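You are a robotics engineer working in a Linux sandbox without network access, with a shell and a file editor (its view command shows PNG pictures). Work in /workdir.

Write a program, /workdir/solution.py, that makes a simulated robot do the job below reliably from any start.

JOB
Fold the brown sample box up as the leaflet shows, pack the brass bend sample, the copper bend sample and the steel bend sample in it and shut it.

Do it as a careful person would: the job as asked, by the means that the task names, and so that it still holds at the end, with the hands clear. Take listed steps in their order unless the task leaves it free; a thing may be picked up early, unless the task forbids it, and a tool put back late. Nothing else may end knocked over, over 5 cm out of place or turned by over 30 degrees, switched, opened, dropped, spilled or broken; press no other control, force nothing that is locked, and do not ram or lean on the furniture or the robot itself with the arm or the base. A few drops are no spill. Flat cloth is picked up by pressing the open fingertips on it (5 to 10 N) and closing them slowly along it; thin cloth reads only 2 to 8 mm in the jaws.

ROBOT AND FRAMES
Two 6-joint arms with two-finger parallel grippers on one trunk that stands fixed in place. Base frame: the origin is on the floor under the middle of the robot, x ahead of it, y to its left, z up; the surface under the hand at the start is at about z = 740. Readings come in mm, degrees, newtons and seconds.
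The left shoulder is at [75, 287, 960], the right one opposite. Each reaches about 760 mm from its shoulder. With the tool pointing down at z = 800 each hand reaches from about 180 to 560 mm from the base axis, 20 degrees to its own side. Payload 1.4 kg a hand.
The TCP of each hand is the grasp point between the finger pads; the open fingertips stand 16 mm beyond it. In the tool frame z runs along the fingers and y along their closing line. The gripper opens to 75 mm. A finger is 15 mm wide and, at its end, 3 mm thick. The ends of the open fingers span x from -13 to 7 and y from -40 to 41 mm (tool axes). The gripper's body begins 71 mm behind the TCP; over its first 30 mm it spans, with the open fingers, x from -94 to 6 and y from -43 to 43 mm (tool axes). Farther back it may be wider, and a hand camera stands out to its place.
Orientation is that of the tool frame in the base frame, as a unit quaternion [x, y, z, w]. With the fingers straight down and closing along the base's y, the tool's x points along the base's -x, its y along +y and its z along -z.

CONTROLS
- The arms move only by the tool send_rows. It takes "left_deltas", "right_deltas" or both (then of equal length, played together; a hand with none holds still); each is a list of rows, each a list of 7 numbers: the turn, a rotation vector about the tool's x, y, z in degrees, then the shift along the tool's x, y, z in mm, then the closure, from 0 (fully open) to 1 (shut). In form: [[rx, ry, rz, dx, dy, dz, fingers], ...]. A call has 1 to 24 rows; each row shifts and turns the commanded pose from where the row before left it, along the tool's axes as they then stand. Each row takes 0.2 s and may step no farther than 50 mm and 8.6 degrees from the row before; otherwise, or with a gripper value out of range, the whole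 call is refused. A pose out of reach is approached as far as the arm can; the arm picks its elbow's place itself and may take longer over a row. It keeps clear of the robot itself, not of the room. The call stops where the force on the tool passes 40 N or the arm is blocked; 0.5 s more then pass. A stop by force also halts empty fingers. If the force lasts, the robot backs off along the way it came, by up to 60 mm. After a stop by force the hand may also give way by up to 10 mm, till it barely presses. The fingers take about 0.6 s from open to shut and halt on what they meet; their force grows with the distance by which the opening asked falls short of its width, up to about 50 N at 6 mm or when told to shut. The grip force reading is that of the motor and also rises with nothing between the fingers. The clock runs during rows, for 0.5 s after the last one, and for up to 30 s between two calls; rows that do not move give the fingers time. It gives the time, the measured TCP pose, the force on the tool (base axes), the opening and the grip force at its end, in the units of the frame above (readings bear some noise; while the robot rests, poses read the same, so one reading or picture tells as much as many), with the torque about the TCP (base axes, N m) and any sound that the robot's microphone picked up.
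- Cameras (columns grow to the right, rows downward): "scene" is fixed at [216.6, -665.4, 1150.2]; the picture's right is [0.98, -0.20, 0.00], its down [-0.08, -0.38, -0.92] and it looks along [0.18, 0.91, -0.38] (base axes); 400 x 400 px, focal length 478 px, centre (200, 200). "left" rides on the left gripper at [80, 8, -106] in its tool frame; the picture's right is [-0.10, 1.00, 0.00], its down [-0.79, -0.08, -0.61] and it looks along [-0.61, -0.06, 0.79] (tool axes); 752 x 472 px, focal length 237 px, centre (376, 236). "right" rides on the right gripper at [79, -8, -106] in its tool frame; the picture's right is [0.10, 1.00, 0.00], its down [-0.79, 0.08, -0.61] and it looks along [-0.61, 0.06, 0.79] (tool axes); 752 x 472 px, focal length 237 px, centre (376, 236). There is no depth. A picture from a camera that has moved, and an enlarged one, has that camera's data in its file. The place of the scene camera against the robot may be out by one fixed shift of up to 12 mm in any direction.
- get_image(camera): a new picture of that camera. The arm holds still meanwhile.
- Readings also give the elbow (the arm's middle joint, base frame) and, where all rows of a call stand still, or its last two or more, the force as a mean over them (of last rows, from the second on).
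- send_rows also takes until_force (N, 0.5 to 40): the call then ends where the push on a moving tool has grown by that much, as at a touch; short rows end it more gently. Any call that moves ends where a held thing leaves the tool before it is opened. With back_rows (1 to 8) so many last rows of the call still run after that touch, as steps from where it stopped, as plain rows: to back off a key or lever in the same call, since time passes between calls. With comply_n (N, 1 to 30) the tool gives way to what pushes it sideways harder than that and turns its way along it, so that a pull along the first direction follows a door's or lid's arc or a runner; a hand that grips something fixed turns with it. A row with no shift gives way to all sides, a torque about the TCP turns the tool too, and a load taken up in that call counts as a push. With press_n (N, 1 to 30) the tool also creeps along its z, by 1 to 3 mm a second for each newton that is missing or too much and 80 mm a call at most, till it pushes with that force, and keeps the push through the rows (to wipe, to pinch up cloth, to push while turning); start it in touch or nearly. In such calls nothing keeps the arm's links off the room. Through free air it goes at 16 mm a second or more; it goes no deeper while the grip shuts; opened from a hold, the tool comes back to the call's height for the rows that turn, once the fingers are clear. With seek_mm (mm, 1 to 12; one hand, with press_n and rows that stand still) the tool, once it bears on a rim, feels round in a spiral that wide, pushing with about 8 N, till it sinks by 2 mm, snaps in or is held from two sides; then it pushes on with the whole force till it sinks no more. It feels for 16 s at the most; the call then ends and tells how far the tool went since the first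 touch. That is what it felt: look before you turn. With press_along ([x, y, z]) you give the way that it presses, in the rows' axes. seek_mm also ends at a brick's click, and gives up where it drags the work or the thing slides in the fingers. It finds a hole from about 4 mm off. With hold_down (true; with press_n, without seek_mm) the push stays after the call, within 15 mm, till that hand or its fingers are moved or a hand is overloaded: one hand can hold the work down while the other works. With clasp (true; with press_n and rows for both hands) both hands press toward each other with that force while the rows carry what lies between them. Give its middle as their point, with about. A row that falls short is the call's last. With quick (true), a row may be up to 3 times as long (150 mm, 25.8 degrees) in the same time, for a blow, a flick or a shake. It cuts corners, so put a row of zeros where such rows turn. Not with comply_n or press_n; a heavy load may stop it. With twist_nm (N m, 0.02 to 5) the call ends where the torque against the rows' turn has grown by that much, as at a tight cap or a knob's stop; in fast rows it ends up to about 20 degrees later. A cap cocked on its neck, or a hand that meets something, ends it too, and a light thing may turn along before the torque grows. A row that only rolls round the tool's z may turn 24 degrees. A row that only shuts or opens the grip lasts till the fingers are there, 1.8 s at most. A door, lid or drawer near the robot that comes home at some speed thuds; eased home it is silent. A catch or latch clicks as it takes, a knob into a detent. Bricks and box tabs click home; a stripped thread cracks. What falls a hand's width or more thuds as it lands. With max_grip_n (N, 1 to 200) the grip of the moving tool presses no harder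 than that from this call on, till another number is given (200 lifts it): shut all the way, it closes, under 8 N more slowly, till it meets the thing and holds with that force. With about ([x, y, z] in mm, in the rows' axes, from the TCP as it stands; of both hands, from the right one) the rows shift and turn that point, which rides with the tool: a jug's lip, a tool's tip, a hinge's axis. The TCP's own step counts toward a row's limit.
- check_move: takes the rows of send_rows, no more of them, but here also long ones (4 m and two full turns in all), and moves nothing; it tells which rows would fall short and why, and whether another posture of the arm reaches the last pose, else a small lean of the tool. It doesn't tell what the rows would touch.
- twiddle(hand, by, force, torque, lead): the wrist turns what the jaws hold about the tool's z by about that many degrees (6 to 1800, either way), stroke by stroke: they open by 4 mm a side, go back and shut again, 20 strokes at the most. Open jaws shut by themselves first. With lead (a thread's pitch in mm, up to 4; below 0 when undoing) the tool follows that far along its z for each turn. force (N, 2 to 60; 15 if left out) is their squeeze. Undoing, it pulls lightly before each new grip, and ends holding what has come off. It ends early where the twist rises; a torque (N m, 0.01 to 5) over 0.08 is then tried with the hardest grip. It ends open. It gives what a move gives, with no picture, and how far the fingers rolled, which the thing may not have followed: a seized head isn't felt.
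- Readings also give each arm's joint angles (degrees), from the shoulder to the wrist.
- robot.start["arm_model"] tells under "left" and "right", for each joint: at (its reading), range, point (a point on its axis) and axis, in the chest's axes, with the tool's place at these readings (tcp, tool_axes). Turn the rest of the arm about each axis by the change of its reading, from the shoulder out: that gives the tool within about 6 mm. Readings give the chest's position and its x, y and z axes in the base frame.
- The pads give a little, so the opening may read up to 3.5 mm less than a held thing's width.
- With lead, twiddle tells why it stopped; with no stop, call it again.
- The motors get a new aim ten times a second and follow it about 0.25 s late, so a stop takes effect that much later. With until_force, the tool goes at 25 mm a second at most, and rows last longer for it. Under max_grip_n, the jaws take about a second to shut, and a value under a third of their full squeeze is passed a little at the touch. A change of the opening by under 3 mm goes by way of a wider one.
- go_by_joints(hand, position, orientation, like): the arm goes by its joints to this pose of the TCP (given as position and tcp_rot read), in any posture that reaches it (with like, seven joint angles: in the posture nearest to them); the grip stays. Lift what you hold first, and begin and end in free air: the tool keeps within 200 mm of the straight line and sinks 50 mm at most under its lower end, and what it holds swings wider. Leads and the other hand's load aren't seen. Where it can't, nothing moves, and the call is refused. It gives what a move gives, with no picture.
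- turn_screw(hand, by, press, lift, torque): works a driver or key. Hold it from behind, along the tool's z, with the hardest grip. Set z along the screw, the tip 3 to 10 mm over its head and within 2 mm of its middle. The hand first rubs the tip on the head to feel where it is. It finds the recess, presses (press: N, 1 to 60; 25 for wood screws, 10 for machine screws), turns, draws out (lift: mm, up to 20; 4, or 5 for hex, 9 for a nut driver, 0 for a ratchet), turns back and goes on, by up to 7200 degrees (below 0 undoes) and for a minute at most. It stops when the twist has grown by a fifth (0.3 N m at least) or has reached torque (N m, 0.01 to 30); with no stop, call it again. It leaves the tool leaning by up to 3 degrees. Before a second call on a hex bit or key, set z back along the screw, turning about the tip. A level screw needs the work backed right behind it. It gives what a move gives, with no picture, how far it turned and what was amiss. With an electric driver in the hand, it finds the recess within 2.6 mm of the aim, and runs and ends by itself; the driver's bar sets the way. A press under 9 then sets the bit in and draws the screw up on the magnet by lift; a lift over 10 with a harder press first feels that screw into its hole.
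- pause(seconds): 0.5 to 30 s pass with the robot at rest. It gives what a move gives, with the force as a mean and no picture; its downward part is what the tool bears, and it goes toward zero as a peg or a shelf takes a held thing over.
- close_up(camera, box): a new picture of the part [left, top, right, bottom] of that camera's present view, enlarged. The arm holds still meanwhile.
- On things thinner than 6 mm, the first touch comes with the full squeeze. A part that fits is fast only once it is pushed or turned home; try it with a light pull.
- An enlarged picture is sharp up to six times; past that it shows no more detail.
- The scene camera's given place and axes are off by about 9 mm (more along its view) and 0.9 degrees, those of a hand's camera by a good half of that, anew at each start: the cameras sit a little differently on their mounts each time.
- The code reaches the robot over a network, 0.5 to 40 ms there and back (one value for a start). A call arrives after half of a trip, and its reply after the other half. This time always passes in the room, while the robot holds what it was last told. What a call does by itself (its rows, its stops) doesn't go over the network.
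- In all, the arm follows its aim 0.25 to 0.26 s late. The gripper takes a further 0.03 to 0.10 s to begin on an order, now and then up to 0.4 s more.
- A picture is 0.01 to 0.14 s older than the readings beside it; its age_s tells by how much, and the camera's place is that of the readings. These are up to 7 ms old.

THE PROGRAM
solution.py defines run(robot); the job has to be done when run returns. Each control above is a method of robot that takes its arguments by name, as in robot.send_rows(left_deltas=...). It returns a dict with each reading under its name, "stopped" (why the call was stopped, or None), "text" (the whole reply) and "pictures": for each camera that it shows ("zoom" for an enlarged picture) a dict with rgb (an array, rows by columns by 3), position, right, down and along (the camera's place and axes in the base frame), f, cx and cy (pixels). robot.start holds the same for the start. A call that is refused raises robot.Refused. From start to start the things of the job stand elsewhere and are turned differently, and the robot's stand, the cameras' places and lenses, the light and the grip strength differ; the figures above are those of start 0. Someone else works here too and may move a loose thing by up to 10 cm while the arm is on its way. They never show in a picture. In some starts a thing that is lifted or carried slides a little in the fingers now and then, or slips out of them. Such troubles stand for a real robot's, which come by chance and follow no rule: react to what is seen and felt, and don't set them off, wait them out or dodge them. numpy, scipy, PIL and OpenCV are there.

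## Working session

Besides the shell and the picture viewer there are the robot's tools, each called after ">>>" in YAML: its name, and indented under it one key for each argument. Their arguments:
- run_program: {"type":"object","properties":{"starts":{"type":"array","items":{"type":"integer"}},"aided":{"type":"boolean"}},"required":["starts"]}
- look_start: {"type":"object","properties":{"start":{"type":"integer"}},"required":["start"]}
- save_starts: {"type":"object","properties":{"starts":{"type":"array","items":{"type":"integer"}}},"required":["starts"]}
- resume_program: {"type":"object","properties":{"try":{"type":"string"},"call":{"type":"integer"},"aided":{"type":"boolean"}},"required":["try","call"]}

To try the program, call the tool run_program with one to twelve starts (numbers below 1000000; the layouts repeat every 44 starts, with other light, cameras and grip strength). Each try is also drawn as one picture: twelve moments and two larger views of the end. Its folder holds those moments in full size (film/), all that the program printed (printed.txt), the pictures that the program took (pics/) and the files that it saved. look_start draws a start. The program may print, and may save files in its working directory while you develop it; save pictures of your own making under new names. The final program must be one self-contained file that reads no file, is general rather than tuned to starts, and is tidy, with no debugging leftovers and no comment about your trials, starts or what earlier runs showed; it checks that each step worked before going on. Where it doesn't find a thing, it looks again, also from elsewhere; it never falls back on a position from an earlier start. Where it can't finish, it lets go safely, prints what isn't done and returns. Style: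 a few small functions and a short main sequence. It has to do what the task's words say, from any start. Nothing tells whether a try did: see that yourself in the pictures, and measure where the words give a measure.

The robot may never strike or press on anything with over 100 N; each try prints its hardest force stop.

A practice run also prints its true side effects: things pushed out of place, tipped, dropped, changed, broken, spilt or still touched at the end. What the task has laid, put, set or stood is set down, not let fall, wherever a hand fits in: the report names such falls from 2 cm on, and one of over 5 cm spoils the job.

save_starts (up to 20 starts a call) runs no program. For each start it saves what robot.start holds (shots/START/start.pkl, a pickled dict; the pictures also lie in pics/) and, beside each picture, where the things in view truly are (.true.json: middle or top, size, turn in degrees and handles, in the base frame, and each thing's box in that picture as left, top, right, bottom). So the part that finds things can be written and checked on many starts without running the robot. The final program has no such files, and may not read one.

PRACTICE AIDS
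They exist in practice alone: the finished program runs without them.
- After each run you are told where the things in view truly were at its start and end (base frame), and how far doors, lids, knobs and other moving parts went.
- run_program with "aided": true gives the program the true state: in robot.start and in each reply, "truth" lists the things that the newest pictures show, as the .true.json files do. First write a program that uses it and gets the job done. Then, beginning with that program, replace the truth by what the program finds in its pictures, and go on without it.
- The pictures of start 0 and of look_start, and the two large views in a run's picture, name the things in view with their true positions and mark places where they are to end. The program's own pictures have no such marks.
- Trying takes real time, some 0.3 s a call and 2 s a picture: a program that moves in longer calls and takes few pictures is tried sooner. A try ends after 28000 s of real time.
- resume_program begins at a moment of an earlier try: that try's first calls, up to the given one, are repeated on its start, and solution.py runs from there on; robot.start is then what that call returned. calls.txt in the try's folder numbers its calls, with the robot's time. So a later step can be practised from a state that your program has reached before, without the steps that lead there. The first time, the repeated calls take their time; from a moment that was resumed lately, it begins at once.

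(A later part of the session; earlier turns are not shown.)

```bash
cd /workdir && wc -l src/*.py dev/hooks.py && cat src/a_geom.py src/b_box.py src/c_arm.py
```

```text
   91 src/a_geom.py
  188 src/b_box.py
  153 src/c_arm.py
  282 src/d_rig.py
  180 src/e_look.py
  292 src/f_move.py
  399 src/g_fold.py
  136 src/h_lid.py
   52 src/i_main.py
  106 dev/hooks.py
 1879 total
"""Fold the sample box as its leaflet shows, pack the three bend samples and shut it.

Box frame: origin under the middle of the base, u across the box, v toward the lid, z up.
Lengths are in mm, forces in N, and angles in degrees except for the arms' joints.
"""
import contextlib
import itertools
import math
import re

import cv2
import numpy as np
from scipy.ndimage import map_coordinates
from scipy.spatial.transform import Rotation

TABLE = 740.0
DOWN = np.diag([-1.0, 1.0, -1.0])
TIP = np.array([0.0, 0.0, 16.0])


class Trouble(Exception):
    """A step did not go as it should."""


# ---------------------------------------------------------------- geometry

def vec(*values):
    return np.array(values, float)


def sin(degrees):
    return math.sin(math.radians(degrees))


def cos(degrees):
    return math.cos(math.radians(degrees))


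def rotv(v):
    angle = math.sqrt(np.dot(v, v))
    if angle < 1e-12:
        return np.eye(3)
    x, y, z = np.divide(v, angle)
    K = np.array([[0, -z, y], [z, 0, -x], [-y, x, 0]])
    return np.eye(3) + math.sin(angle) * K + (1 - math.cos(angle)) * K @ K


def logr(R):
    return Rotation.from_matrix(R).as_rotvec()


def rot(x=0.0, y=0.0, z=0.0):
    return rotv(np.radians([x, y, z]))


def pose(R, p):
    T = np.eye(4)
    T[:3, :3], T[:3, 3] = R, p
    return T


def inv(T):
    return pose(T[:3, :3].T, -T[:3, :3].T @ T[:3, 3])


def at(T, points):
    return np.asarray(points, float) @ T[:3, :3].T + T[:3, 3]


def raised(T, height):
    return pose(np.eye(3), [0, 0, height]) @ T


def axes_pose(axes, p):
    U, _, V = np.linalg.svd(np.array(axes).T)
    return pose(U @ V, p)


def tool_pose(place, yaw=0.0, roll=0.0, pitch=0.0, point=TIP):
    """The pose of a tool that points down, then is turned and leaned, with a point of it at a place."""
    R = rot(z=yaw) @ DOWN @ rot(x=roll) @ rot(y=pitch)
    return pose(R, np.array(place, float) - R @ point)


def between(A, B, mm=30.0, degrees=7.0, pivot=TIP, least=1):
    """Evenly spaced poses after A up to B, on which the pivot goes straight."""
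    turn = logr(A[:3, :3].T @ B[:3, :3])
    a, b = at(A, pivot), at(B, pivot)
    n = max(least, math.ceil(np.linalg.norm(b - a) / mm), math.ceil(np.degrees(np.linalg.norm(turn)) / degrees))
    turned = [(t, A[:3, :3] @ rotv(t * turn)) for t in np.arange(1, n + 1) / n]
    return [pose(R, a + t * (b - a) - R @ pivot) for t, R in turned]


# ---------------------------------------------------------------- the box

CARD = 3.0


def mirrored(outline):
    return [(-u, v) for u, v in reversed(outline)]


def whole(half):
    return half + mirrored(half)


def strip(u, v0, v1):
    return whole([(u, v0), (u, v1)])


SIDE = [(79, -80.6), (130.4, -80.6), (130.4, 80.6), (79, 80.6)]
FRONT_EAR = [(82.5, -140), (118.5, -140), (128.5, -120), (128.5, -80.6), (82.5, -80.6)]
BACK_EAR = [(82.5, 80.6), (128.5, 80.6), (128.5, 118.5), (118.5, 138.5), (82.5, 138.5)]
WING = [(74.6, 140), (80, 140.5), (90, 145), (100, 155), (110, 172), (118, 188), (118, 269), (74.6, 285)]
INNER = [(27, -190.5), (28, -193.5), (59, -193.5), (60, -190.5), (74, -190.5), (77, -142)]
SLOT = [(25.5, -80), (62, -80), (62, -75), (25.5, -75)]

# name: the panel it hangs on, a point of its crease, the way it points when flat, its outline
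PANELS = {
    'base': (None, (0, 0), (0, 1), strip(79, -84.2, 84.2)),
    'near side': ('base', (-79, 0), (-1, 0), mirrored(SIDE)),
    'far side': ('base', (79, 0), (1, 0), SIDE),
    'near front ear': ('near side', (-105.5, -80.6), (0, -1), mirrored(FRONT_EAR)),
    'far front ear': ('far side', (105.5, -80.6), (0, -1), FRONT_EAR),
    'near back ear': ('near side', (-105.5, 80.6), (0, 1), mirrored(BACK_EAR)),
    'far back ear': ('far side', (105.5, 80.6), (0, 1), BACK_EAR),
    'front wall': ('base', (0, -84.2), (0, -1), strip(80.5, -135.1, -84.2)),
    'wall top': ('front wall', (0, -135.1), (0, -1), strip(77, -142, -135.1)),
    'inner wall': ('wall top', (-18, -142), (0, -1), whole(INNER)),
    'back wall': ('base', (0, 84.2), (0, 1), strip(79, 84.2, 135.1)),
    'lid': ('back wall', (0, 135.1), (0, 1), strip(74.6, 135.1, 293.4)),
    'near wing': ('lid', (-74.6, 228), (-1, 0), mirrored(WING)),
    'far wing': ('lid', (74.6, 228), (1, 0), WING),
    'tuck': ('lid', (0, 293.4), (0, 1), whole([(70, 293.4), (58.5, 335)])),
}
NAMES = list(PANELS)


def panel_map():
    """Which panel lies at each quarter mm of the flat blank, counted from 1."""
    labels = np.zeros((2200, 1120), np.uint8)
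    shapes = [(k + 1, panel[3]) for k, panel in enumerate(PANELS.values())]
    for label, outline in shapes + [(0, SLOT), (0, mirrored(SLOT))]:
        cv2.fillPoly(labels, [np.round((np.array(outline) + (140, 200)) * 4).astype(np.int32)], label)
    return labels


def rim_points(step=5.0):
    """Points on both faces along all edges: place, direction of the edge, panel."""
    rows = []
    shapes = [(k, panel[3]) for k, panel in enumerate(PANELS.values())]
    for k, outline in shapes + [(0, SLOT), (0, mirrored(SLOT))]:
        for a, b in zip(np.array(outline, float), np.roll(outline, -1, 0)):
            length = np.linalg.norm(b - a)
            count = int((length - 2) / step)
            for t in (np.arange(count) + 0.5) / max(count, 1):
                rows += [[*(a + t * (b - a)), z, *(b - a) / length, 0, k] for z in (0, CARD)]
    rows = np.array(rows)
    return rows[:, :3], rows[:, 3:6], rows[:, 6].astype(int)


LABELS = panel_map()
RIM, RIM_WAY, RIM_PANEL = rim_points()


def crease(name):
    """A point on a panel's crease and the axis that folds it up, on the flat blank."""
    _, (u, v), (du, dv), _ = PANELS[name]
    return vec(u, v, CARD / 2), vec(dv, -du, 0)


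def folded(angles):
    """The pose of each panel in the box frame."""
    poses = [np.eye(4)]
    for name, angle in zip(NAMES[1:], angles[1:]):
        point, axis = crease(name)
        R = rotv(axis * math.radians(angle))
        poses.append(poses[NAMES.index(PANELS[name][0])] @ pose(R, point - R @ point))
    return np.array(poses)


def carries(name, other):
    return other is not None and (other == name or carries(name, PANELS[other][0]))


CARRIES = np.array([[carries(a, b) for b in NAMES] for a in NAMES])


def box_frame(place):
    return pose(rot(z=place[2]), [place[0], place[1], TABLE])


# ---------------------------------------------------------------- pictures

class Picture:
    """A camera picture, its colours evened out by the green of the table."""

    def __init__(self, data):
        self.f, self.centre = data['f'], vec(data['cx'], data['cy']) - 0.5
        self.given = axes_pose([data['right'], data['down'], data['along']], data['position'])
        rgb = cv2.GaussianBlur(data['rgb'].astype(np.float32), (0, 0), 0.7) + 1
        table = rgb[(rgb[..., 1] > 1.12 * rgb[..., 0]) & (rgb[..., 1] > rgb[..., 2]) & (rgb[..., 1] > 60)]
        if len(table) > 2000:
            rgb *= (vec(0.76, 1, 0.86) / np.median(table / table[:, 1:2], 0)).astype(np.float32)
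        self.rgb = rgb
        red, green, blue = np.moveaxis(rgb, 2, 0)
        self.card = (red > 1.08 * green) & (red < 1.5 * green) & (blue < 0.87 * green) & (blue > 0.52 * green) & (red > 40)
        self.table = (red < 0.9 * green) & (blue < green) & (green > 32)
        self.redness = red - green

    def metal(self, name):
        red, green, blue = np.moveaxis(self.rgb, 2, 0)
        yellowish = blue < 1.24 * green - 0.5 * red
        return {'brass': yellowish & (blue < 0.58 * green) & (red > 30), 'copper': ~yellowish & (red > 1.45 * green) & (red > 45),
                'steel': (blue > 0.93 * green) & (red > 0.87 * green) & (red < 1.12 * green) & (green > 30)}[name]

    def pixels(self, points):
        return self.centre + self.f * points[..., :2] / np.maximum(points[..., 2:], 1e-3)

    def rays(self, pixels):
        return np.concatenate([(pixels - self.centre) / self.f, np.ones_like(pixels[..., :1])], -1)

    def read(self, layer, pixels, order=0):
        return map_coordinates(layer, [pixels[..., 1], pixels[..., 0]], order=order)

    def from_above(self, view, layer, grid, height=0.0):
        """A layer of the picture, laid onto a level grid of places; 0 where the camera doesn't see them well."""
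        points = at(inv(view), np.insert(grid, 2, TABLE + height, -1))
        seen = (points[..., 2] > 30) & (np.linalg.norm(points, axis=-1) < 2.4 * (view[2, 3] - TABLE))
        return self.read(layer.astype(np.float32), self.pixels(points), 1) * seen


def covered(poses, rays):
    """Which rays from the camera meet a panel; the panels' poses are in the camera's frame."""
    hit = np.zeros(len(rays), bool)
    for k, T in enumerate(poses):
        eye, ways = inv(T)[:3, 3], rays @ T[:3, :3]
        for z in (0, CARD / 2, CARD):
            depth = (z - eye[2]) / (ways[:, 2] + 1e-12)
            cell = np.clip((eye[:2] + depth[:, None] * ways[:, :2] + (140.1, 200.1)) * 4, 0, (1119, 2199)).astype(int)
            hit |= (depth > 0) & (LABELS[cell[:, 1], cell[:, 0]] == k + 1)
    return hit


def rim_in(poses, which):
    T = poses[RIM_PANEL[which]]
    return np.einsum('nij,nj->ni', T[:, :3, :3], RIM[which]) + T[:, :3, 3]


def silhouette(picture, poses, panels):
    """The rim points of these panels that bound the box in a picture, their pixels and outward normals."""
    which = np.nonzero(panels[RIM_PANEL])[0]
    points = rim_in(poses, which)
    pixels = picture.pixels(points)
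    way = picture.pixels(points + np.einsum('nij,nj->ni', poses[RIM_PANEL[which], :3, :3], RIM_WAY[which])) - pixels
    normals = way[:, ::-1] * (1, -1) / (np.linalg.norm(way, axis=1)[:, None] + 1e-9)
    inside = (points[:, 2] > 30) & (pixels > 4).all(1) & (pixels < np.array(picture.card.shape[::-1]) - 5).all(1)
    which, pixels, normals = which[inside], pixels[inside], normals[inside]
    step = normals * (0.35 * picture.f / points[inside, 2:])
    ahead, behind = (covered(poses, picture.rays(pixels + way * step)) for way in (1, -1))
    normals[ahead] *= -1
    keep = (ahead != behind) & ~covered(poses, picture.rays(pixels + 4.5 * normals))
    return which[keep], pixels[keep], normals[keep]


def find_edges(picture, pixels, normals, reach):
    """How far along each normal the nearest edge from card to table lies, or nan."""
    offsets = np.arange(-reach - 3, reach + 3.1, 0.5)
    line = pixels[:, None] + normals[:, None] * offsets[:, None]
    card, table = (picture.read(layer.view(np.uint8), line) > 0 for layer in (picture.card, picture.table))
    redness = picture.read(picture.redness, line, 1)
    fall = redness[:, 3:-9] + redness[:, 4:-8] - redness[:, 8:-4] - redness[:, 9:-3]
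    score = fall * ((card[:, :-12] | card[:, 2:-10]) & (table[:, 12:] | table[:, 10:-2]))
    best = (score * (1 - 0.4 * abs(offsets[6:-6]) / reach)).argmax(1).clip(2, fall.shape[1] - 3)
    near = best[:, None] + np.arange(-2, 3)
    best = np.take_along_axis(near, np.take_along_axis(fall, near, 1).argmax(1)[:, None], 1)[:, 0].clip(1, fall.shape[1] - 2)
    before, peak, after = (fall[np.arange(len(best)), best + k] for k in (-1, 0, 1))
    shift = np.clip(0.5 * (after - before) / np.maximum(2 * peak - before - after, 1e-3), -1, 1)
    return np.where(score.max(1, initial=0) > 15, offsets[6:-6][best] + 0.5 * shift, np.nan)


# ---------------------------------------------------------------- the arms

JOINTS = [0, 1, 3, 4, 5, 6]
EASY = np.radians([0, 40, 90, 40, 90, 0])
STIFFNESS = vec(80, 80, 80, 10, 10, 10) * 1000
# An arm's errors: joint offsets, sag, shift and tilt of its base, shift and turn of its camera, play.
ARM_ERROR = np.r_[np.zeros(6), -0.4, -0.1, -2, -2.5, np.zeros(17)]
ARM_DOUBT = np.r_[1, 1.5, 1.5, 2.5, 2, 3, 0.5, 0.5, 0.7, 1, 10, 5, 6, 0.5, 1, 5, 5, 5, 0.6, 0.6, 0.6, [0.12] * 6]
FINGERTIPS = np.array([[6, -39.4, 16], [6, 39.4, 16]])


class Chain:
    """The kinematics of an arm as its motors read it."""

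    def __init__(self, model, chest):
        self.zero, self.limits = (np.radians(np.array(model[key])[JOINTS]) for key in ('at', 'range'))
        self.points = np.array(model['point'])[JOINTS] + chest
        self.axes = np.array(model['axis'])[JOINTS]
        self.axes /= np.linalg.norm(self.axes, axis=1)[:, None]
        self.tool = axes_pose(model['tool_axes'], np.array(model['tcp']) + chest)

    def links(self, q):
        """The tool's pose, and a point and the axis of each joint."""
        R, shift, points, axes = np.eye(3), np.zeros(3), [], []
        for point, axis, angle in zip(self.points, self.axes, q - self.zero):
            points.append(R @ point + shift)
            axes.append(R @ axis)
            R = R @ rotv(axis * angle)
            shift = points[-1] - R @ point
        return pose(R, shift) @ self.tool, np.array(points), np.array(axes)

    def forward(self, q):
        return self.links(q)[0]

    def levers(self, q, point):
        """How a point of the tool moves with each joint."""
        T, points, axes = self.links(q)
        return np.cross(axes, at(T, point) - points)

    def inverse(self, goal, q):
        """Joint angles for a pose, and by how much they miss it."""
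        for _ in range(40):
            T, points, axes = self.links(q)
            miss = np.r_[goal[:3, 3] - T[:3, 3], 200 * logr(goal[:3, :3] @ T[:3, :3].T)]
            if miss @ miss < 0.01:
                break
            J = np.vstack([np.cross(axes, T[:3, 3] - points).T, 200 * axes.T])
            step = np.linalg.solve(J.T @ J + 25 * np.eye(6), J.T @ miss)
            q = np.clip(q + step * min(1, 0.4 / abs(step).max()), *self.limits.T)
        return q, np.linalg.norm(miss)


class Arm:
    """An arm with soft joints: where it really is, and what to order so that it goes and pushes as wanted."""

    def __init__(self, start, name, slots, state):
        self.name, self.slots, self.state = name, slots, state
        self.chain = Chain(start['arm_model'][name], vec(0, 0, 960))
        self.take(start)
        self.mount = inv(self.reading) @ Picture(start['pictures'][name]).given
        self.ordered, self.opening, self.point, self.brightest = self.reading, 75.0, TIP, 0
        self.calibrated = False
        self.relax()

    def relax(self):
        """Drops all aims and pushes."""
        self.aim, self.goal = self.q, self.pose
        self.lead, self.bias, self.push, self.twist = np.zeros(6), np.zeros(6), np.zeros(3), np.zeros(3)

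    def take(self, reply):
        name = self.name
        self.reading = pose(Rotation.from_quat(reply[name + '_tcp_rot']).as_matrix(), reply[name + '_position'])
        self.q = self.chain.inverse(self.reading, np.radians(np.array(reply[name + '_joint angles'])[JOINTS]))[0]
        self.gap, self.grip = reply[name + '_finger_gap'], reply[name + '_gripper_force']

    def load(self, q):
        return self.chain.levers(q, (-44, 0, -100))[:, 2] / 300

    def real(self, q, error=None):
        error = self.state[self.slots] if error is None else error
        T = self.chain.forward(q + np.radians(error[:6] + error[21:] + np.r_[0, error[6:10], 0] * self.load(q)))
        base, R = self.chain.points[0], rot(*error[13:15])
        return pose(R, base + error[10:13] - R @ base) @ T

    @property
    def pose(self):
        return self.real(self.q)

    def lens(self, error):
        return self.mount @ pose(rot(*error[18:21]), error[15:18])

    def view(self, error, q=None):
        return self.real(self.q if q is None else q, error) @ self.lens(error)

    def solve(self, goal, q):
        for _ in range(2):
            q, miss = self.chain.inverse(goal @ inv(self.real(q)) @ self.chain.forward(q), q)
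        return q, miss

    def order(self):
        """The pose to order: ahead of the aim by the joints' friction and by what the push and the twist need."""
        load = abs(self.load(self.aim))
        friction = np.radians([0.22, 0.35 + 0.6 * load[1], 0.45 + 0.25 * load[2], 0.65, 0.6, 0.6])
        levers = self.chain.levers(self.aim, self.point)
        strain = (levers @ self.push + self.chain.links(self.aim)[2] @ self.twist) / STIFFNESS
        q = self.aim + self.lead * friction + self.bias + strain / max(1, np.linalg.norm(strain @ levers) / 104)
        return self.chain.forward(np.clip(q, self.chain.limits[:, 0] + 0.02, self.chain.limits[:, 1] - 0.02))

    def head_for(self, goal):
        q, miss = self.solve(goal, self.aim)
        if miss > 8:
            raise Trouble(f'the {self.name} hand cannot reach')
        self.lead = np.clip(self.lead + (q - self.aim) / math.radians(0.25), -1, 1)
        self.aim, self.goal = q, goal

    def easy(self, goal, gap=75):
        """Whether a pose lies well within the joints' ranges and clear of the robot's stand."""
        camera, *parts = at(goal, [self.mount[:3, 3], (0, gap / 2, 16), (0, -gap / 2, 16), (-94, 43, -71), (-94, -43, -71),
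                                   (0, 43, -71), (0, -43, -71), (-44, 0, -220)])
        if (camera[0] < 218 and camera[2] < 893) or min(part[0] for part in parts) < 192:
            return False
        q, miss = self.solve(goal, EASY)
        q = np.degrees(q)
        return miss < 1 and q[2] > 35 and abs(q[3]) < 80 and abs(q[5]) < 110

    def bearing(self, place):
        x, y = place[:2] - self.chain.points[0, :2]
        return math.degrees(math.atan2(y, x))

    def distance(self, places):
        return np.linalg.norm(places[..., :2] - self.chain.points[0, :2], axis=-1)

    def leaned(self, goal, gap=75):
        """The pose, leaned about the fingertips as far as is needed to reach it."""
        tip = at(goal, TIP)
        axis = np.cross(tip - self.chain.points[0], [0, 0, 1])
        for angle in np.radians([*range(0, 76, 5), -5, -10, -15, -20]):
            R = rotv(axis / np.linalg.norm(axis) * angle) @ goal[:3, :3]
            if self.easy(pose(R, tip - R @ TIP), gap):
                return pose(R, tip - R @ TIP)
        raise Trouble(f'the {self.name} hand cannot reach')


class SceneCamera:
    name = 'scene'

    def __init__(self, start, slots):
        self.slots, self.picture = slots, Picture(start['pictures']['scene'])

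    def view(self, error):
        return self.picture.given @ pose(rot(*error[3:]), error[:3])
```

```bash
cd /workdir && cat src/d_rig.py src/e_look.py
```

```text
# ---------------------------------------------------------------- the robot and what it knows

PLACE, ANGLES = np.arange(60, 63), np.arange(63, 63 + len(NAMES))
PLAY = np.r_[21:27, 48:54]


class Rig:
    """The robot, with one joint estimate of its own errors and of the box's place and folds."""

    def __init__(self, robot):
        self.robot = robot
        self.state = np.r_[ARM_ERROR, ARM_ERROR, np.zeros(9 + len(NAMES))]
        self.cov = np.diag(np.r_[ARM_DOUBT, ARM_DOUBT, [10] * 3, [1] * 3, 15, 15, 4, [0.1] * len(NAMES)] ** 2)
        self.left = Arm(robot.start, 'left', np.arange(27), self.state)
        self.right = Arm(robot.start, 'right', np.arange(27, 54), self.state)
        self.scene = SceneCamera(robot.start, np.arange(54, 60))
        self.table, self.samples, self.packed, self.carried = None, {}, set(), None
        self.clicks = self.mishaps = 0

    @property
    def box(self):
        return box_frame(self.state[PLACE])

    def angle(self, name):
        return self.state[ANGLES[NAMES.index(name)]]

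    def forget(self, slots, value, doubt):
        self.state[slots] = value
        self.cov[slots, :] = self.cov[:, slots] = 0
        self.cov[slots, slots] = np.square(doubt)

    def expect(self, name, angle, doubt):
        self.forget(ANGLES[NAMES.index(name)], angle, doubt)

    def loosen(self, mm, degrees):
        self.cov[PLACE, PLACE] += np.square([mm, mm, degrees])

    def tool(self, *arguments):
        """A tool pose given in the box frame."""
        return self.box @ tool_pose(*arguments)

    def where(self, arm):
        return at(inv(self.box) @ arm.pose, arm.point)

    def picture(self, eye, window=None):
        if window is None:
            return Picture(self.robot.get_image(camera=eye.name)['pictures'][eye.name])
        return Picture(self.robot.close_up(camera=eye.name, box=window)['pictures']['zoom'])

    def send(self, orders, **options):
        """Sends lists of (pose, opening) to the arms, after asking whether they can follow."""
        first, count = 0, max(len(rows) for rows in orders.values())
        while first < count:
            call, ends, last = {}, {}, min(count, first + 24)
            for arm, rows in orders.items():
                T, deltas = arm.ordered, []
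                for k in range(first, last):
                    target, opening = rows[min(k, len(rows) - 1)]
                    step = inv(T) @ target
                    turn, shift = logr(step[:3, :3]), step[:3, 3]
                    part = 1 / max(1, np.linalg.norm(turn) / math.radians(8.5), np.linalg.norm(shift) / 49)
                    deltas.append(np.r_[np.degrees(turn * part), shift * part, np.clip(1 - opening / 75, 0, 1)].tolist())
                    T = T @ pose(rotv(turn * part), shift * part)
                call[arm.name + '_deltas'], ends[arm] = deltas, T
            verdict = self.robot.check_move(**call)['text']
            if 'short' in verdict:
                raise Trouble(verdict[:200])
            reply = self.robot.send_rows(**call, **options)
            stop = reply['stopped'] or ('a pose is out of reach' if 'out of reach' in reply['text'] else None)
            self.clicks += str(reply.get('heard')).count('click')
            for arm in (self.left, self.right):
                arm.take(reply)
                arm.ordered = arm.reading if stop else ends.get(arm, arm.ordered)
            if not stop:
                first = last
            elif 'left the tool' in stop:
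                first, count = first + int(re.search(r'row (\d+)', stop).group(1)) - 1, count + 2
                for arm in {self.left, self.right} - set(orders):
                    self.send({arm: [(arm.order(), arm.opening)] * 3})
            else:
                for arm in orders if 'out of reach' in reply['text'] else ():
                    self.stay(arm.name, reply)
                raise Trouble(stop)

    def stay(self, hand, reply):
        """Orders the pose that a hand is in; after a call that fell short, its last order is unknown."""
        with contextlib.suppress(self.robot.Refused):
            self.robot.go_by_joints(hand=hand, position=reply[hand + '_position'], orientation=reply[hand + '_tcp_rot'],
                                    like=reply[hand + '_joint angles'])

    def play(self, paths, hold=0, **options):
        """Moves arms along paths. A step is a pose, or a pose with new push, point or opening."""
        orders = {arm: [] for arm in paths}
        try:
            for arm, rows in orders.items():
                for step in paths[arm]:
                    goal, changes = step if isinstance(step, tuple) else (step, {})
                    vars(arm).update(changes)
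                    arm.head_for(goal)
                    rows.append((arm.order(), arm.opening))
                rows += rows[-1:] * hold
            self.send(orders, **options)
        except Trouble:
            for arm in paths:
                arm.relax()
            raise

    def go(self, arm, goal, mm=30, degrees=7, hold=0, **options):
        self.play({arm: between(arm.goal, goal, mm, degrees)}, hold, **options)

    def fly(self, arm, goal, hold=0, **options):
        """Goes to a pose through free air, by the joints, and no lower than on the straight line."""
        line = between(arm.goal, goal, 32, 6.5)
        joints = np.linspace(arm.aim, arm.solve(goal, EASY)[0], len(line) + 1)[1:-1]
        path = [raised(T, max(0, (at(straight, TIP) - at(T, TIP))[2])) for T, straight in zip(map(arm.real, joints), line)]
        self.play({arm: path + [goal]}, hold, **options)

    def ramp(self, arm, goals, force):
        """A path on which the push changes evenly to a force given in the box frame."""
        change = self.box[:3, :3] @ force - arm.push
        return [(goal, dict(push=arm.push + change * (k + 1) / len(goals))) for k, goal in enumerate(goals)]

    def press(self, arm, force, goal=None, mm=3, rows=4, hold=1):
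        goals = between(arm.goal, arm.goal if goal is None else goal, mm, 3, arm.point, rows)
        self.play({arm: self.ramp(arm, goals, force)}, hold)

    def settle(self, arm, tolerance=1.0, tries=2):
        """Takes up what friction has left between the tool and its goal."""
        for _ in range(tries):
            if np.linalg.norm(at(arm.pose, arm.point) - at(arm.goal, arm.point)) < tolerance:
                return
            miss = arm.aim - arm.q
            off = abs(miss) > math.radians(0.08)
            short = off & (miss * arm.lead > 0)
            arm.bias = np.clip(arm.bias + 0.8 * miss * short, -0.02, 0.02)
            arm.lead = np.where(off & ~short, np.sign(miss), arm.lead)
            self.send({arm: [(arm.order(), arm.opening)] * 2})

    def land(self, arm, goal, force):
        """Sets the tool down by position and only then builds up a push, which would drive it aside in the air."""
        self.go(arm, raised(goal, 9), mm=20, hold=2)
        self.settle(arm, 1.5)
        self.go(arm, raised(goal, -5), mm=3.5, hold=1)
        self.press(arm, force, goal, rows=5)

    def feel(self, arm, goal):
        """How much higher than a pose the tool really meets what lies under it."""
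        self.go(arm, raised(goal, 10), mm=15, hold=2)
        self.settle(arm, 1.5)
        self.go(arm, raised(goal, -9), mm=3, hold=2)
        return (at(arm.pose, arm.point) - at(goal, arm.point))[2]

    def lift(self, arm, height):
        if arm.push.any():
            self.press(arm, np.zeros(3), hold=0)
        self.go(arm, raised(arm.goal, height), mm=15)

    def back_out(self, arm, length):
        """Draws the fingers back along their length."""
        if arm.push.any():
            self.press(arm, np.zeros(3), hold=0)
        self.go(arm, arm.goal @ pose(np.eye(3), (0, 0, -length)), mm=15)


# ---------------------------------------------------------------- seeing the box

def seen_from(eye, state):
    return inv(eye.view(state[eye.slots])) @ box_frame(state[PLACE])


def edge_slopes(rig, eye, picture, which, normals):
    """How far each rim point moves along its normal with each number of the state."""
    view = seen_from(eye, rig.state)
    poses = view @ folded(rig.state[ANGLES])
    points = rim_in(poses, which)
    pull = np.c_[normals, -(normals * points[:, :2]).sum(1) / points[:, 2]] * picture.f / points[:, 2:]
    slopes = np.zeros((len(which), len(rig.state)))
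    for slot in np.r_[eye.slots, PLACE]:
        nudged = rig.state.copy()
        nudged[slot] += 0.01
        slopes[:, slot] = ((at(seen_from(eye, nudged) @ inv(view), points) - points) * pull).sum(1) / 0.01
    for k, name in enumerate(NAMES[1:], 1):
        point, axis = crease(name)
        swing = np.cross(poses[k, :3, :3] @ axis, points - at(poses[k], point))
        slopes[:, ANGLES[k]] = np.radians((swing * pull).sum(1)) * CARRIES[k, RIM_PANEL[which]]
    return slopes


def best_angle(rig, eye, picture, panels, low, likely, high):
    """The fold of some panels at which most of the box's outline lies on edges in the picture."""
    view, angles = seen_from(eye, rig.state), rig.state[ANGLES]
    tried, scores = np.arange(low, high + 1, 1.5), []
    for angle in tried:
        angles[panels] = angle
        _, pixels, normals = silhouette(picture, view @ folded(angles), CARRIES[panels].any(0))
        offsets = find_edges(picture, pixels, normals, 3)
        on_table = picture.read(picture.table.view(np.uint8), pixels - 3 * normals)
        scores.append(np.nansum(1 / (1 + offsets ** 2)) - 0.5 * on_table.sum() - 0.04 * abs(angle - likely))
    return tried[np.argmax(scores)]


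def fit_box(rig, eye, picture, ranges=None, place=None):
    """Fits the whole estimate to a picture, setting out from a place of the box if one is given.

    ranges gives the least, likely and most of uncertain folds, by a name or by the names of folds that go alike.
    Returns the number of outline points that then lie on an edge, and of those that miss.
    """
    ranges = [([NAMES.index(name) for name in np.atleast_1d(names)], limits) for names, limits in (ranges or {}).items()]
    rig.forget(PLAY, 0, ARM_DOUBT[-1])
    for unsure, (_, likely, _) in ranges:
        rig.forget(ANGLES[unsure], likely, 8)
    prior, firmness = rig.state.copy(), np.linalg.inv(rig.cov)
    panels = ~CARRIES[[k for unsure, _ in ranges for k in unsure]].any(0)
    if place is not None:
        rig.state[PLACE] = place
    for reach in (12, 8, 5, 3, 2) if place is None else (20, 12, 8, 5, 3, 2):
        if reach == 3:
            for unsure, limits in ranges:
                prior[ANGLES[unsure]] = rig.state[ANGLES[unsure]] = best_angle(rig, eye, picture, unsure, *limits)
            panels[:] = True
        which, pixels, normals = silhouette(picture, seen_from(eye, rig.state) @ folded(rig.state[ANGLES]), panels)
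        offsets = find_edges(picture, pixels, normals, reach)
        found = np.isfinite(offsets)
        slopes, change = edge_slopes(rig, eye, picture, which[found], normals[found]), np.zeros(len(prior))
        for _ in range(4):
            misses = offsets[found] - slopes @ change
            weighed = slopes.T / (1 + (misses / (0.3 + reach / 6)) ** 2) / 1.2 ** 2
            total = firmness + weighed @ slopes
            change += np.linalg.solve(total, weighed @ misses - firmness @ (rig.state + change - prior))
        rig.state += change
    rig.cov = np.linalg.inv(total)
    rig.forget(PLAY, 0, ARM_DOUBT[-1])
    astray = picture.read(picture.table.view(np.uint8), pixels - 3 * normals) | picture.read(picture.card.view(np.uint8), pixels + 3 * normals)
    return int((abs(misses) < 1.2).sum()), int((astray[~found] > 0).sum())


def search_box(rig, eye, picture, shifts, turns):
    """The place, among shifts and turns of the present one, at which the outline fits the picture best."""
    view, place = inv(eye.view(rig.state[eye.slots])), rig.state[PLACE]
    poses = folded(rig.state[ANGLES])
    grid = np.mgrid[-150:151:14, -210:351:14, 3:4].reshape(3, -1).T.astype(float)
    cells = np.clip((grid[:, :2] + (140, 200)) * 4, 0, (1119, 2199)).astype(int)
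    labels = LABELS[cells[:, 1], cells[:, 0]].astype(int)
    T = poses[labels[labels > 0] - 1]
    points = np.einsum('nij,nj->ni', T[:, :3, :3], grid[labels > 0]) + T[:, :3, 3]
    worth = cv2.GaussianBlur(picture.card - picture.table.astype(np.float32), (0, 0), 2)
    offsets = np.array([(x, y, 0) for x in shifts[0] for y in shifts[1]], float)
    scores = [picture.read(worth, picture.pixels(at(view, at(box_frame(place + (0, 0, turn)), points) + offsets[:, None]))).sum(1)
              for turn in turns]
    turn, offset = np.unravel_index(np.argmax(scores), np.shape(scores))
    return place + offsets[offset] + (0, 0, turns[turn])


def find_fingertips(brightest, guesses):
    """The pixels of both open fingertips in the brightest of several pictures, where only the fingers are dark."""
    tips = []
    for corner in guesses.astype(int) - (30, 25):
        patch = cv2.resize(brightest[corner[1]:corner[1] + 60, corner[0]:corner[0] + 60], None, fx=5, fy=5, interpolation=cv2.INTER_CUBIC)
        level = (np.percentile(patch[-40:], 15) + np.percentile(patch[:100], 30)) / 2
        for _ in range(2):
            labels = cv2.connectedComponents((patch < level).astype(np.uint8))[1]
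            rows, columns = np.nonzero(labels == np.bincount(labels[-1], minlength=2)[1:].argmax() + 1)
            top = rows.min()
            column = int(round(columns[rows < top + 8].mean()))
            level = (np.median(patch[top + 25:top + 35, column - 3:column + 4])
                     + np.median(patch[max(0, top - 25):max(1, top - 12), column - 10:column + 11])) / 2
        tips.append(corner + vec(column + 0.5, top) / 5 - 0.5)
    return np.array(tips)


def fit_fingertips(rig, arm, picture):
    """Finds how the hand's camera sits, from where it shows the fingertips."""
    def expected(state):
        return picture.pixels(at(inv(arm.lens(state[arm.slots])), FINGERTIPS)).ravel()

    misses = find_fingertips(arm.brightest, expected(rig.state).reshape(2, 2)).ravel() - expected(rig.state)
    slopes = np.array([expected(rig.state + nudge) - expected(rig.state) for nudge in np.eye(len(rig.state)) * 0.01]).T / 0.01
    gain = rig.cov @ slopes.T @ np.linalg.inv(slopes @ rig.cov @ slopes.T + np.eye(4) * 0.4 ** 2)
    rig.state += gain @ misses
    rig.cov -= gain @ slopes @ rig.cov


# ---------------------------------------------------------------- looking round

def look(rig, arm, goal=None, ranges=None):
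    """Takes a picture, from a new pose if one is given, and fits the estimate to it; None if the box isn't seen."""
    if goal is not None:
        rig.fly(arm, goal, hold=2)
    picture = rig.picture(arm)
    if arm.gap > 73:
        arm.brightest = np.maximum(arm.brightest, picture.rgb[..., :2].max(2))
    before = rig.state.copy(), rig.cov.copy()
    good, bad = fit_box(rig, arm, picture, ranges)
    if good > 3 * bad + 20:
        return picture
    fits = [(15, before), (good - bad + 10, (rig.state.copy(), rig.cov))]
    rig.state[:], rig.cov = before[0], before[1].copy()
    place = search_box(rig, arm, picture, [np.arange(-120, 121, 8)] * 2, np.arange(-40, 41, 4))
    rig.loosen(*(40, 10) if arm.calibrated else (0, 0))
    good, bad = fit_box(rig, arm, picture, ranges, place)
    _, best = max(fits + [(good - bad, (rig.state.copy(), rig.cov))], key=lambda fit: fit[0])
    rig.state[:], rig.cov = best
    return None if best is before else picture


def park(rig, arm):
    """Takes a hand up and out to its own side, open."""
    goal = tool_pose((300, 380 if arm is rig.left else -330, TABLE + 195))
    if np.linalg.norm((goal - arm.goal)[:3, 3]) > 20:
        if at(arm.goal, TIP)[2] < TABLE + 65:
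            rig.lift(arm, TABLE + 70 - at(arm.goal, TIP)[2])
        arm.opening, arm.point = 75, TIP
        rig.fly(arm, goal)


def find_box(rig):
    picture = Picture(rig.robot.start['pictures']['left'])
    rig.state[PLACE] = (400, 120, 15)
    rig.state[PLACE] = search_box(rig, rig.left, picture, (np.arange(-200, 201, 16), np.arange(-250, 251, 16)), np.arange(-90, 91, 6))
    fit_box(rig, rig.left, picture, place=rig.state[PLACE])


# place of the fingertips in the box frame, yaw, roll and pitch
VIEWS = {'left': [((-20, 0, 130), 0, 0, 10), ((-20, 60, 70), -90, 15, 0), ((20, 40, 70), -90, -20, -10),
                  ((0, 230, 70), -80, 0, 0), ((0, 200, 70), 0, -15, 10)],
         'right': [((0, -60, 120), 10, 0, 0), ((-20, -60, 60), 70, -15, 0), ((20, -40, 60), 0, -35, 5),
                   ((20, -110, 60), 0, 15, -10), ((-30, -60, 70), -40, -10, 0)]}


def calibrate(rig, arm):
    """Learns an arm's errors from pictures of the blank."""
    picture = None
    for place, yaw, *lean in VIEWS[arm.name]:
        x, y, z = at(rig.box, place)
        bearing = arm.bearing(vec(x, y))
        goal = tool_pose((max(x, 290), y, z), np.clip(yaw + rig.state[PLACE[2]], bearing - 95, bearing + 95), *lean)
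        picture = look(rig, arm, arm.leaned(goal)) or picture
    if picture is None:
        raise Trouble('the box is not to be seen')
    fit_fingertips(rig, arm, picture)
    arm.calibrated = True


def sight(rig, arm, goal):
    """A picture from a pose, and where the camera then is."""
    arm.opening, arm.point = 75, TIP
    rig.fly(arm, goal, hold=2)
    return rig.picture(arm), arm.view(rig.state[arm.slots])


def look_round(rig, arm, places):
    sights = [sight(rig, arm, arm.leaned(tool_pose((x, y, TABLE + 170), yaw))) for x, y, yaw in places]
    park(rig, arm)
    return sights


LEFT_VIEWS = [(380, 400, 0), (300, 250, 0), (400, 130, -20)]
RIGHT_VIEWS = [(400, 40, 20), (300, -80, 60), (480, -130, 10), (330, -230, 0), (470, -290, -20)]
CELL = 4
GRID = np.moveaxis(np.mgrid[120:860:CELL, -560:700:CELL], 0, -1).astype(float)


def disc(radius):
    return cv2.getStructuringElement(cv2.MORPH_ELLIPSE, (2 * int(radius) + 1,) * 2)


def hull_of(mask):
    return cv2.fillConvexPoly(np.zeros(mask.shape, np.uint8), cv2.convexHull(cv2.findNonZero(mask.astype(np.uint8))), 1)


def largest(mask):
    labels = cv2.connectedComponents(mask.astype(np.uint8))[1]
    return labels == np.bincount(labels.ravel(), minlength=2)[1:].argmax() + 1


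def depth_in(mask):
    """How far each cell lies inside a region; below zero outside it."""
    inner, outer = (cv2.distanceTransform((mask == side).astype(np.uint8), cv2.DIST_L2, 5) for side in (1, 0))
    return CELL * (inner - outer - 0.5 * np.sign(inner - outer))


class Table:
    """Where the table is, and how far it is free of the leaflet and whatever else stands at its back."""

    def __init__(self, rig, sights):
        green = sum(picture.from_above(view, picture.table, GRID) > 0.5 for picture, view in sights) > 0
        cells = np.clip((at(inv(rig.box), np.insert(GRID, 2, TABLE, -1))[..., :2] + (140, 200)) * 4, 0, (1119, 2199)).astype(int)
        blank = cv2.dilate(LABELS[cells[..., 1], cells[..., 0]], disc(1)) > 0
        free = largest(cv2.morphologyEx((green | blank).astype(np.uint8), cv2.MORPH_OPEN, disc(2)))
        self.top = depth_in(hull_of(free & green & ~blank))
        for sample in rig.samples.values():
            free |= np.linalg.norm(GRID - sample[:2], axis=2) < 42
        free = cv2.morphologyEx(free.astype(np.uint8), cv2.MORPH_CLOSE, disc(2))
        self.free = depth_in(~largest((free == 0) & (GRID[..., 0] > 420)))

    @staticmethod
    def read(layer, places):
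        return map_coordinates(layer, np.moveaxis((places[..., :2] - GRID[0, 0]) / CELL, -1, 0), order=1, mode='nearest')


# name: its width, and its place in the tray
SAMPLES = {'copper': (50, (28, 4)), 'brass': (32, (-32, -22)), 'steel': (36, (-32, 29))}


def spot_sample(name, sights, near=None):
    """The place where pictures show most of a metal's colour with table or card all round it, or None."""
    ring = (disc(12) - np.pad(disc(9), 3)).astype(np.float32)
    score = 0
    for picture, view in sights:
        metal, ground = (picture.from_above(view, layer, GRID, 10) for layer in (picture.metal(name), picture.table | picture.card))
        score += cv2.GaussianBlur(metal, (0, 0), 3) * np.clip((cv2.filter2D(ground, -1, ring / ring.sum()) - 0.55) / 0.35, 0, 1)
    score *= GRID[..., 1] < 400 if near is None else np.linalg.norm(GRID - near[:2], axis=2) < 140
    return np.r_[GRID.reshape(-1, 2)[score.argmax()], 0] if score.max() > 0.15 else None


def sample_pose(name, picture, view, guess):
    """A sample's middle, and the direction of its length, along which most of its edges run."""
    grid = np.moveaxis(np.mgrid[-50:51, -50:51], 0, -1) + guess[:2]
    metal = picture.from_above(view, picture.metal(name), grid, 13) > 0.5
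    metal = cv2.morphologyEx(metal.astype(np.uint8), cv2.MORPH_OPEN, disc(1))
    body = hull_of(largest(cv2.morphologyEx(metal, cv2.MORPH_CLOSE, disc(7))))
    dx, dy = np.gradient(picture.from_above(view, np.log(picture.rgb.sum(2)), grid, 13))
    edges = (dx + 1j * dy)[cv2.dilate(body, disc(2)) > 0]
    weight, way = np.minimum(abs(edges), 0.15) ** 2, np.angle(edges)
    yaw = np.angle((weight * np.exp(4j * way)).sum()) / 4
    across = (weight * np.cos(2 * (way - yaw))).sum() > 0
    return np.r_[grid[body > 0].mean(0), math.degrees(yaw) + 90 * across]


def survey(rig):
    """Finds the blank, learns the arms' errors from it, maps the table and finds the samples."""
    find_box(rig)
    park(rig, rig.right)
    calibrate(rig, rig.left)
    sights = look_round(rig, rig.left, LEFT_VIEWS)
    calibrate(rig, rig.right)
    sights += look_round(rig, rig.right, RIGHT_VIEWS)
    found = {name: spot_sample(name, sights) for name in SAMPLES}
    rig.samples = {name: place for name, place in found.items() if place is not None}
    rig.table = Table(rig, sights)


def find_sample(rig, name):
    """Looks closely at a sample; where it isn't, looks over the whole table for it."""
    arm = rig.right
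    park(rig, rig.left)
    for _ in range(4):
        guess = rig.samples.pop(name, None)
        guess = spot_sample(name, look_round(rig, arm, RIGHT_VIEWS)) if guess is None else guess
        if guess is None:
            continue
        bearing, reach = arm.bearing(guess), np.clip(arm.distance(guess) + 45, 300, 520)
        x, y = arm.chain.points[0, :2] + reach * vec(cos(bearing), sin(bearing))
        picture, view = sight(rig, arm, arm.leaned(tool_pose((max(x, 240), y, TABLE + 85), bearing)))
        place = spot_sample(name, [(picture, view)], guess)
        if place is not None:
            rig.samples[name] = sample_pose(name, picture, view, place)
            if np.linalg.norm((place - guess)[:2]) < 30:
                return rig.samples[name]
    raise Trouble(f'the {name} sample is not to be seen')
```

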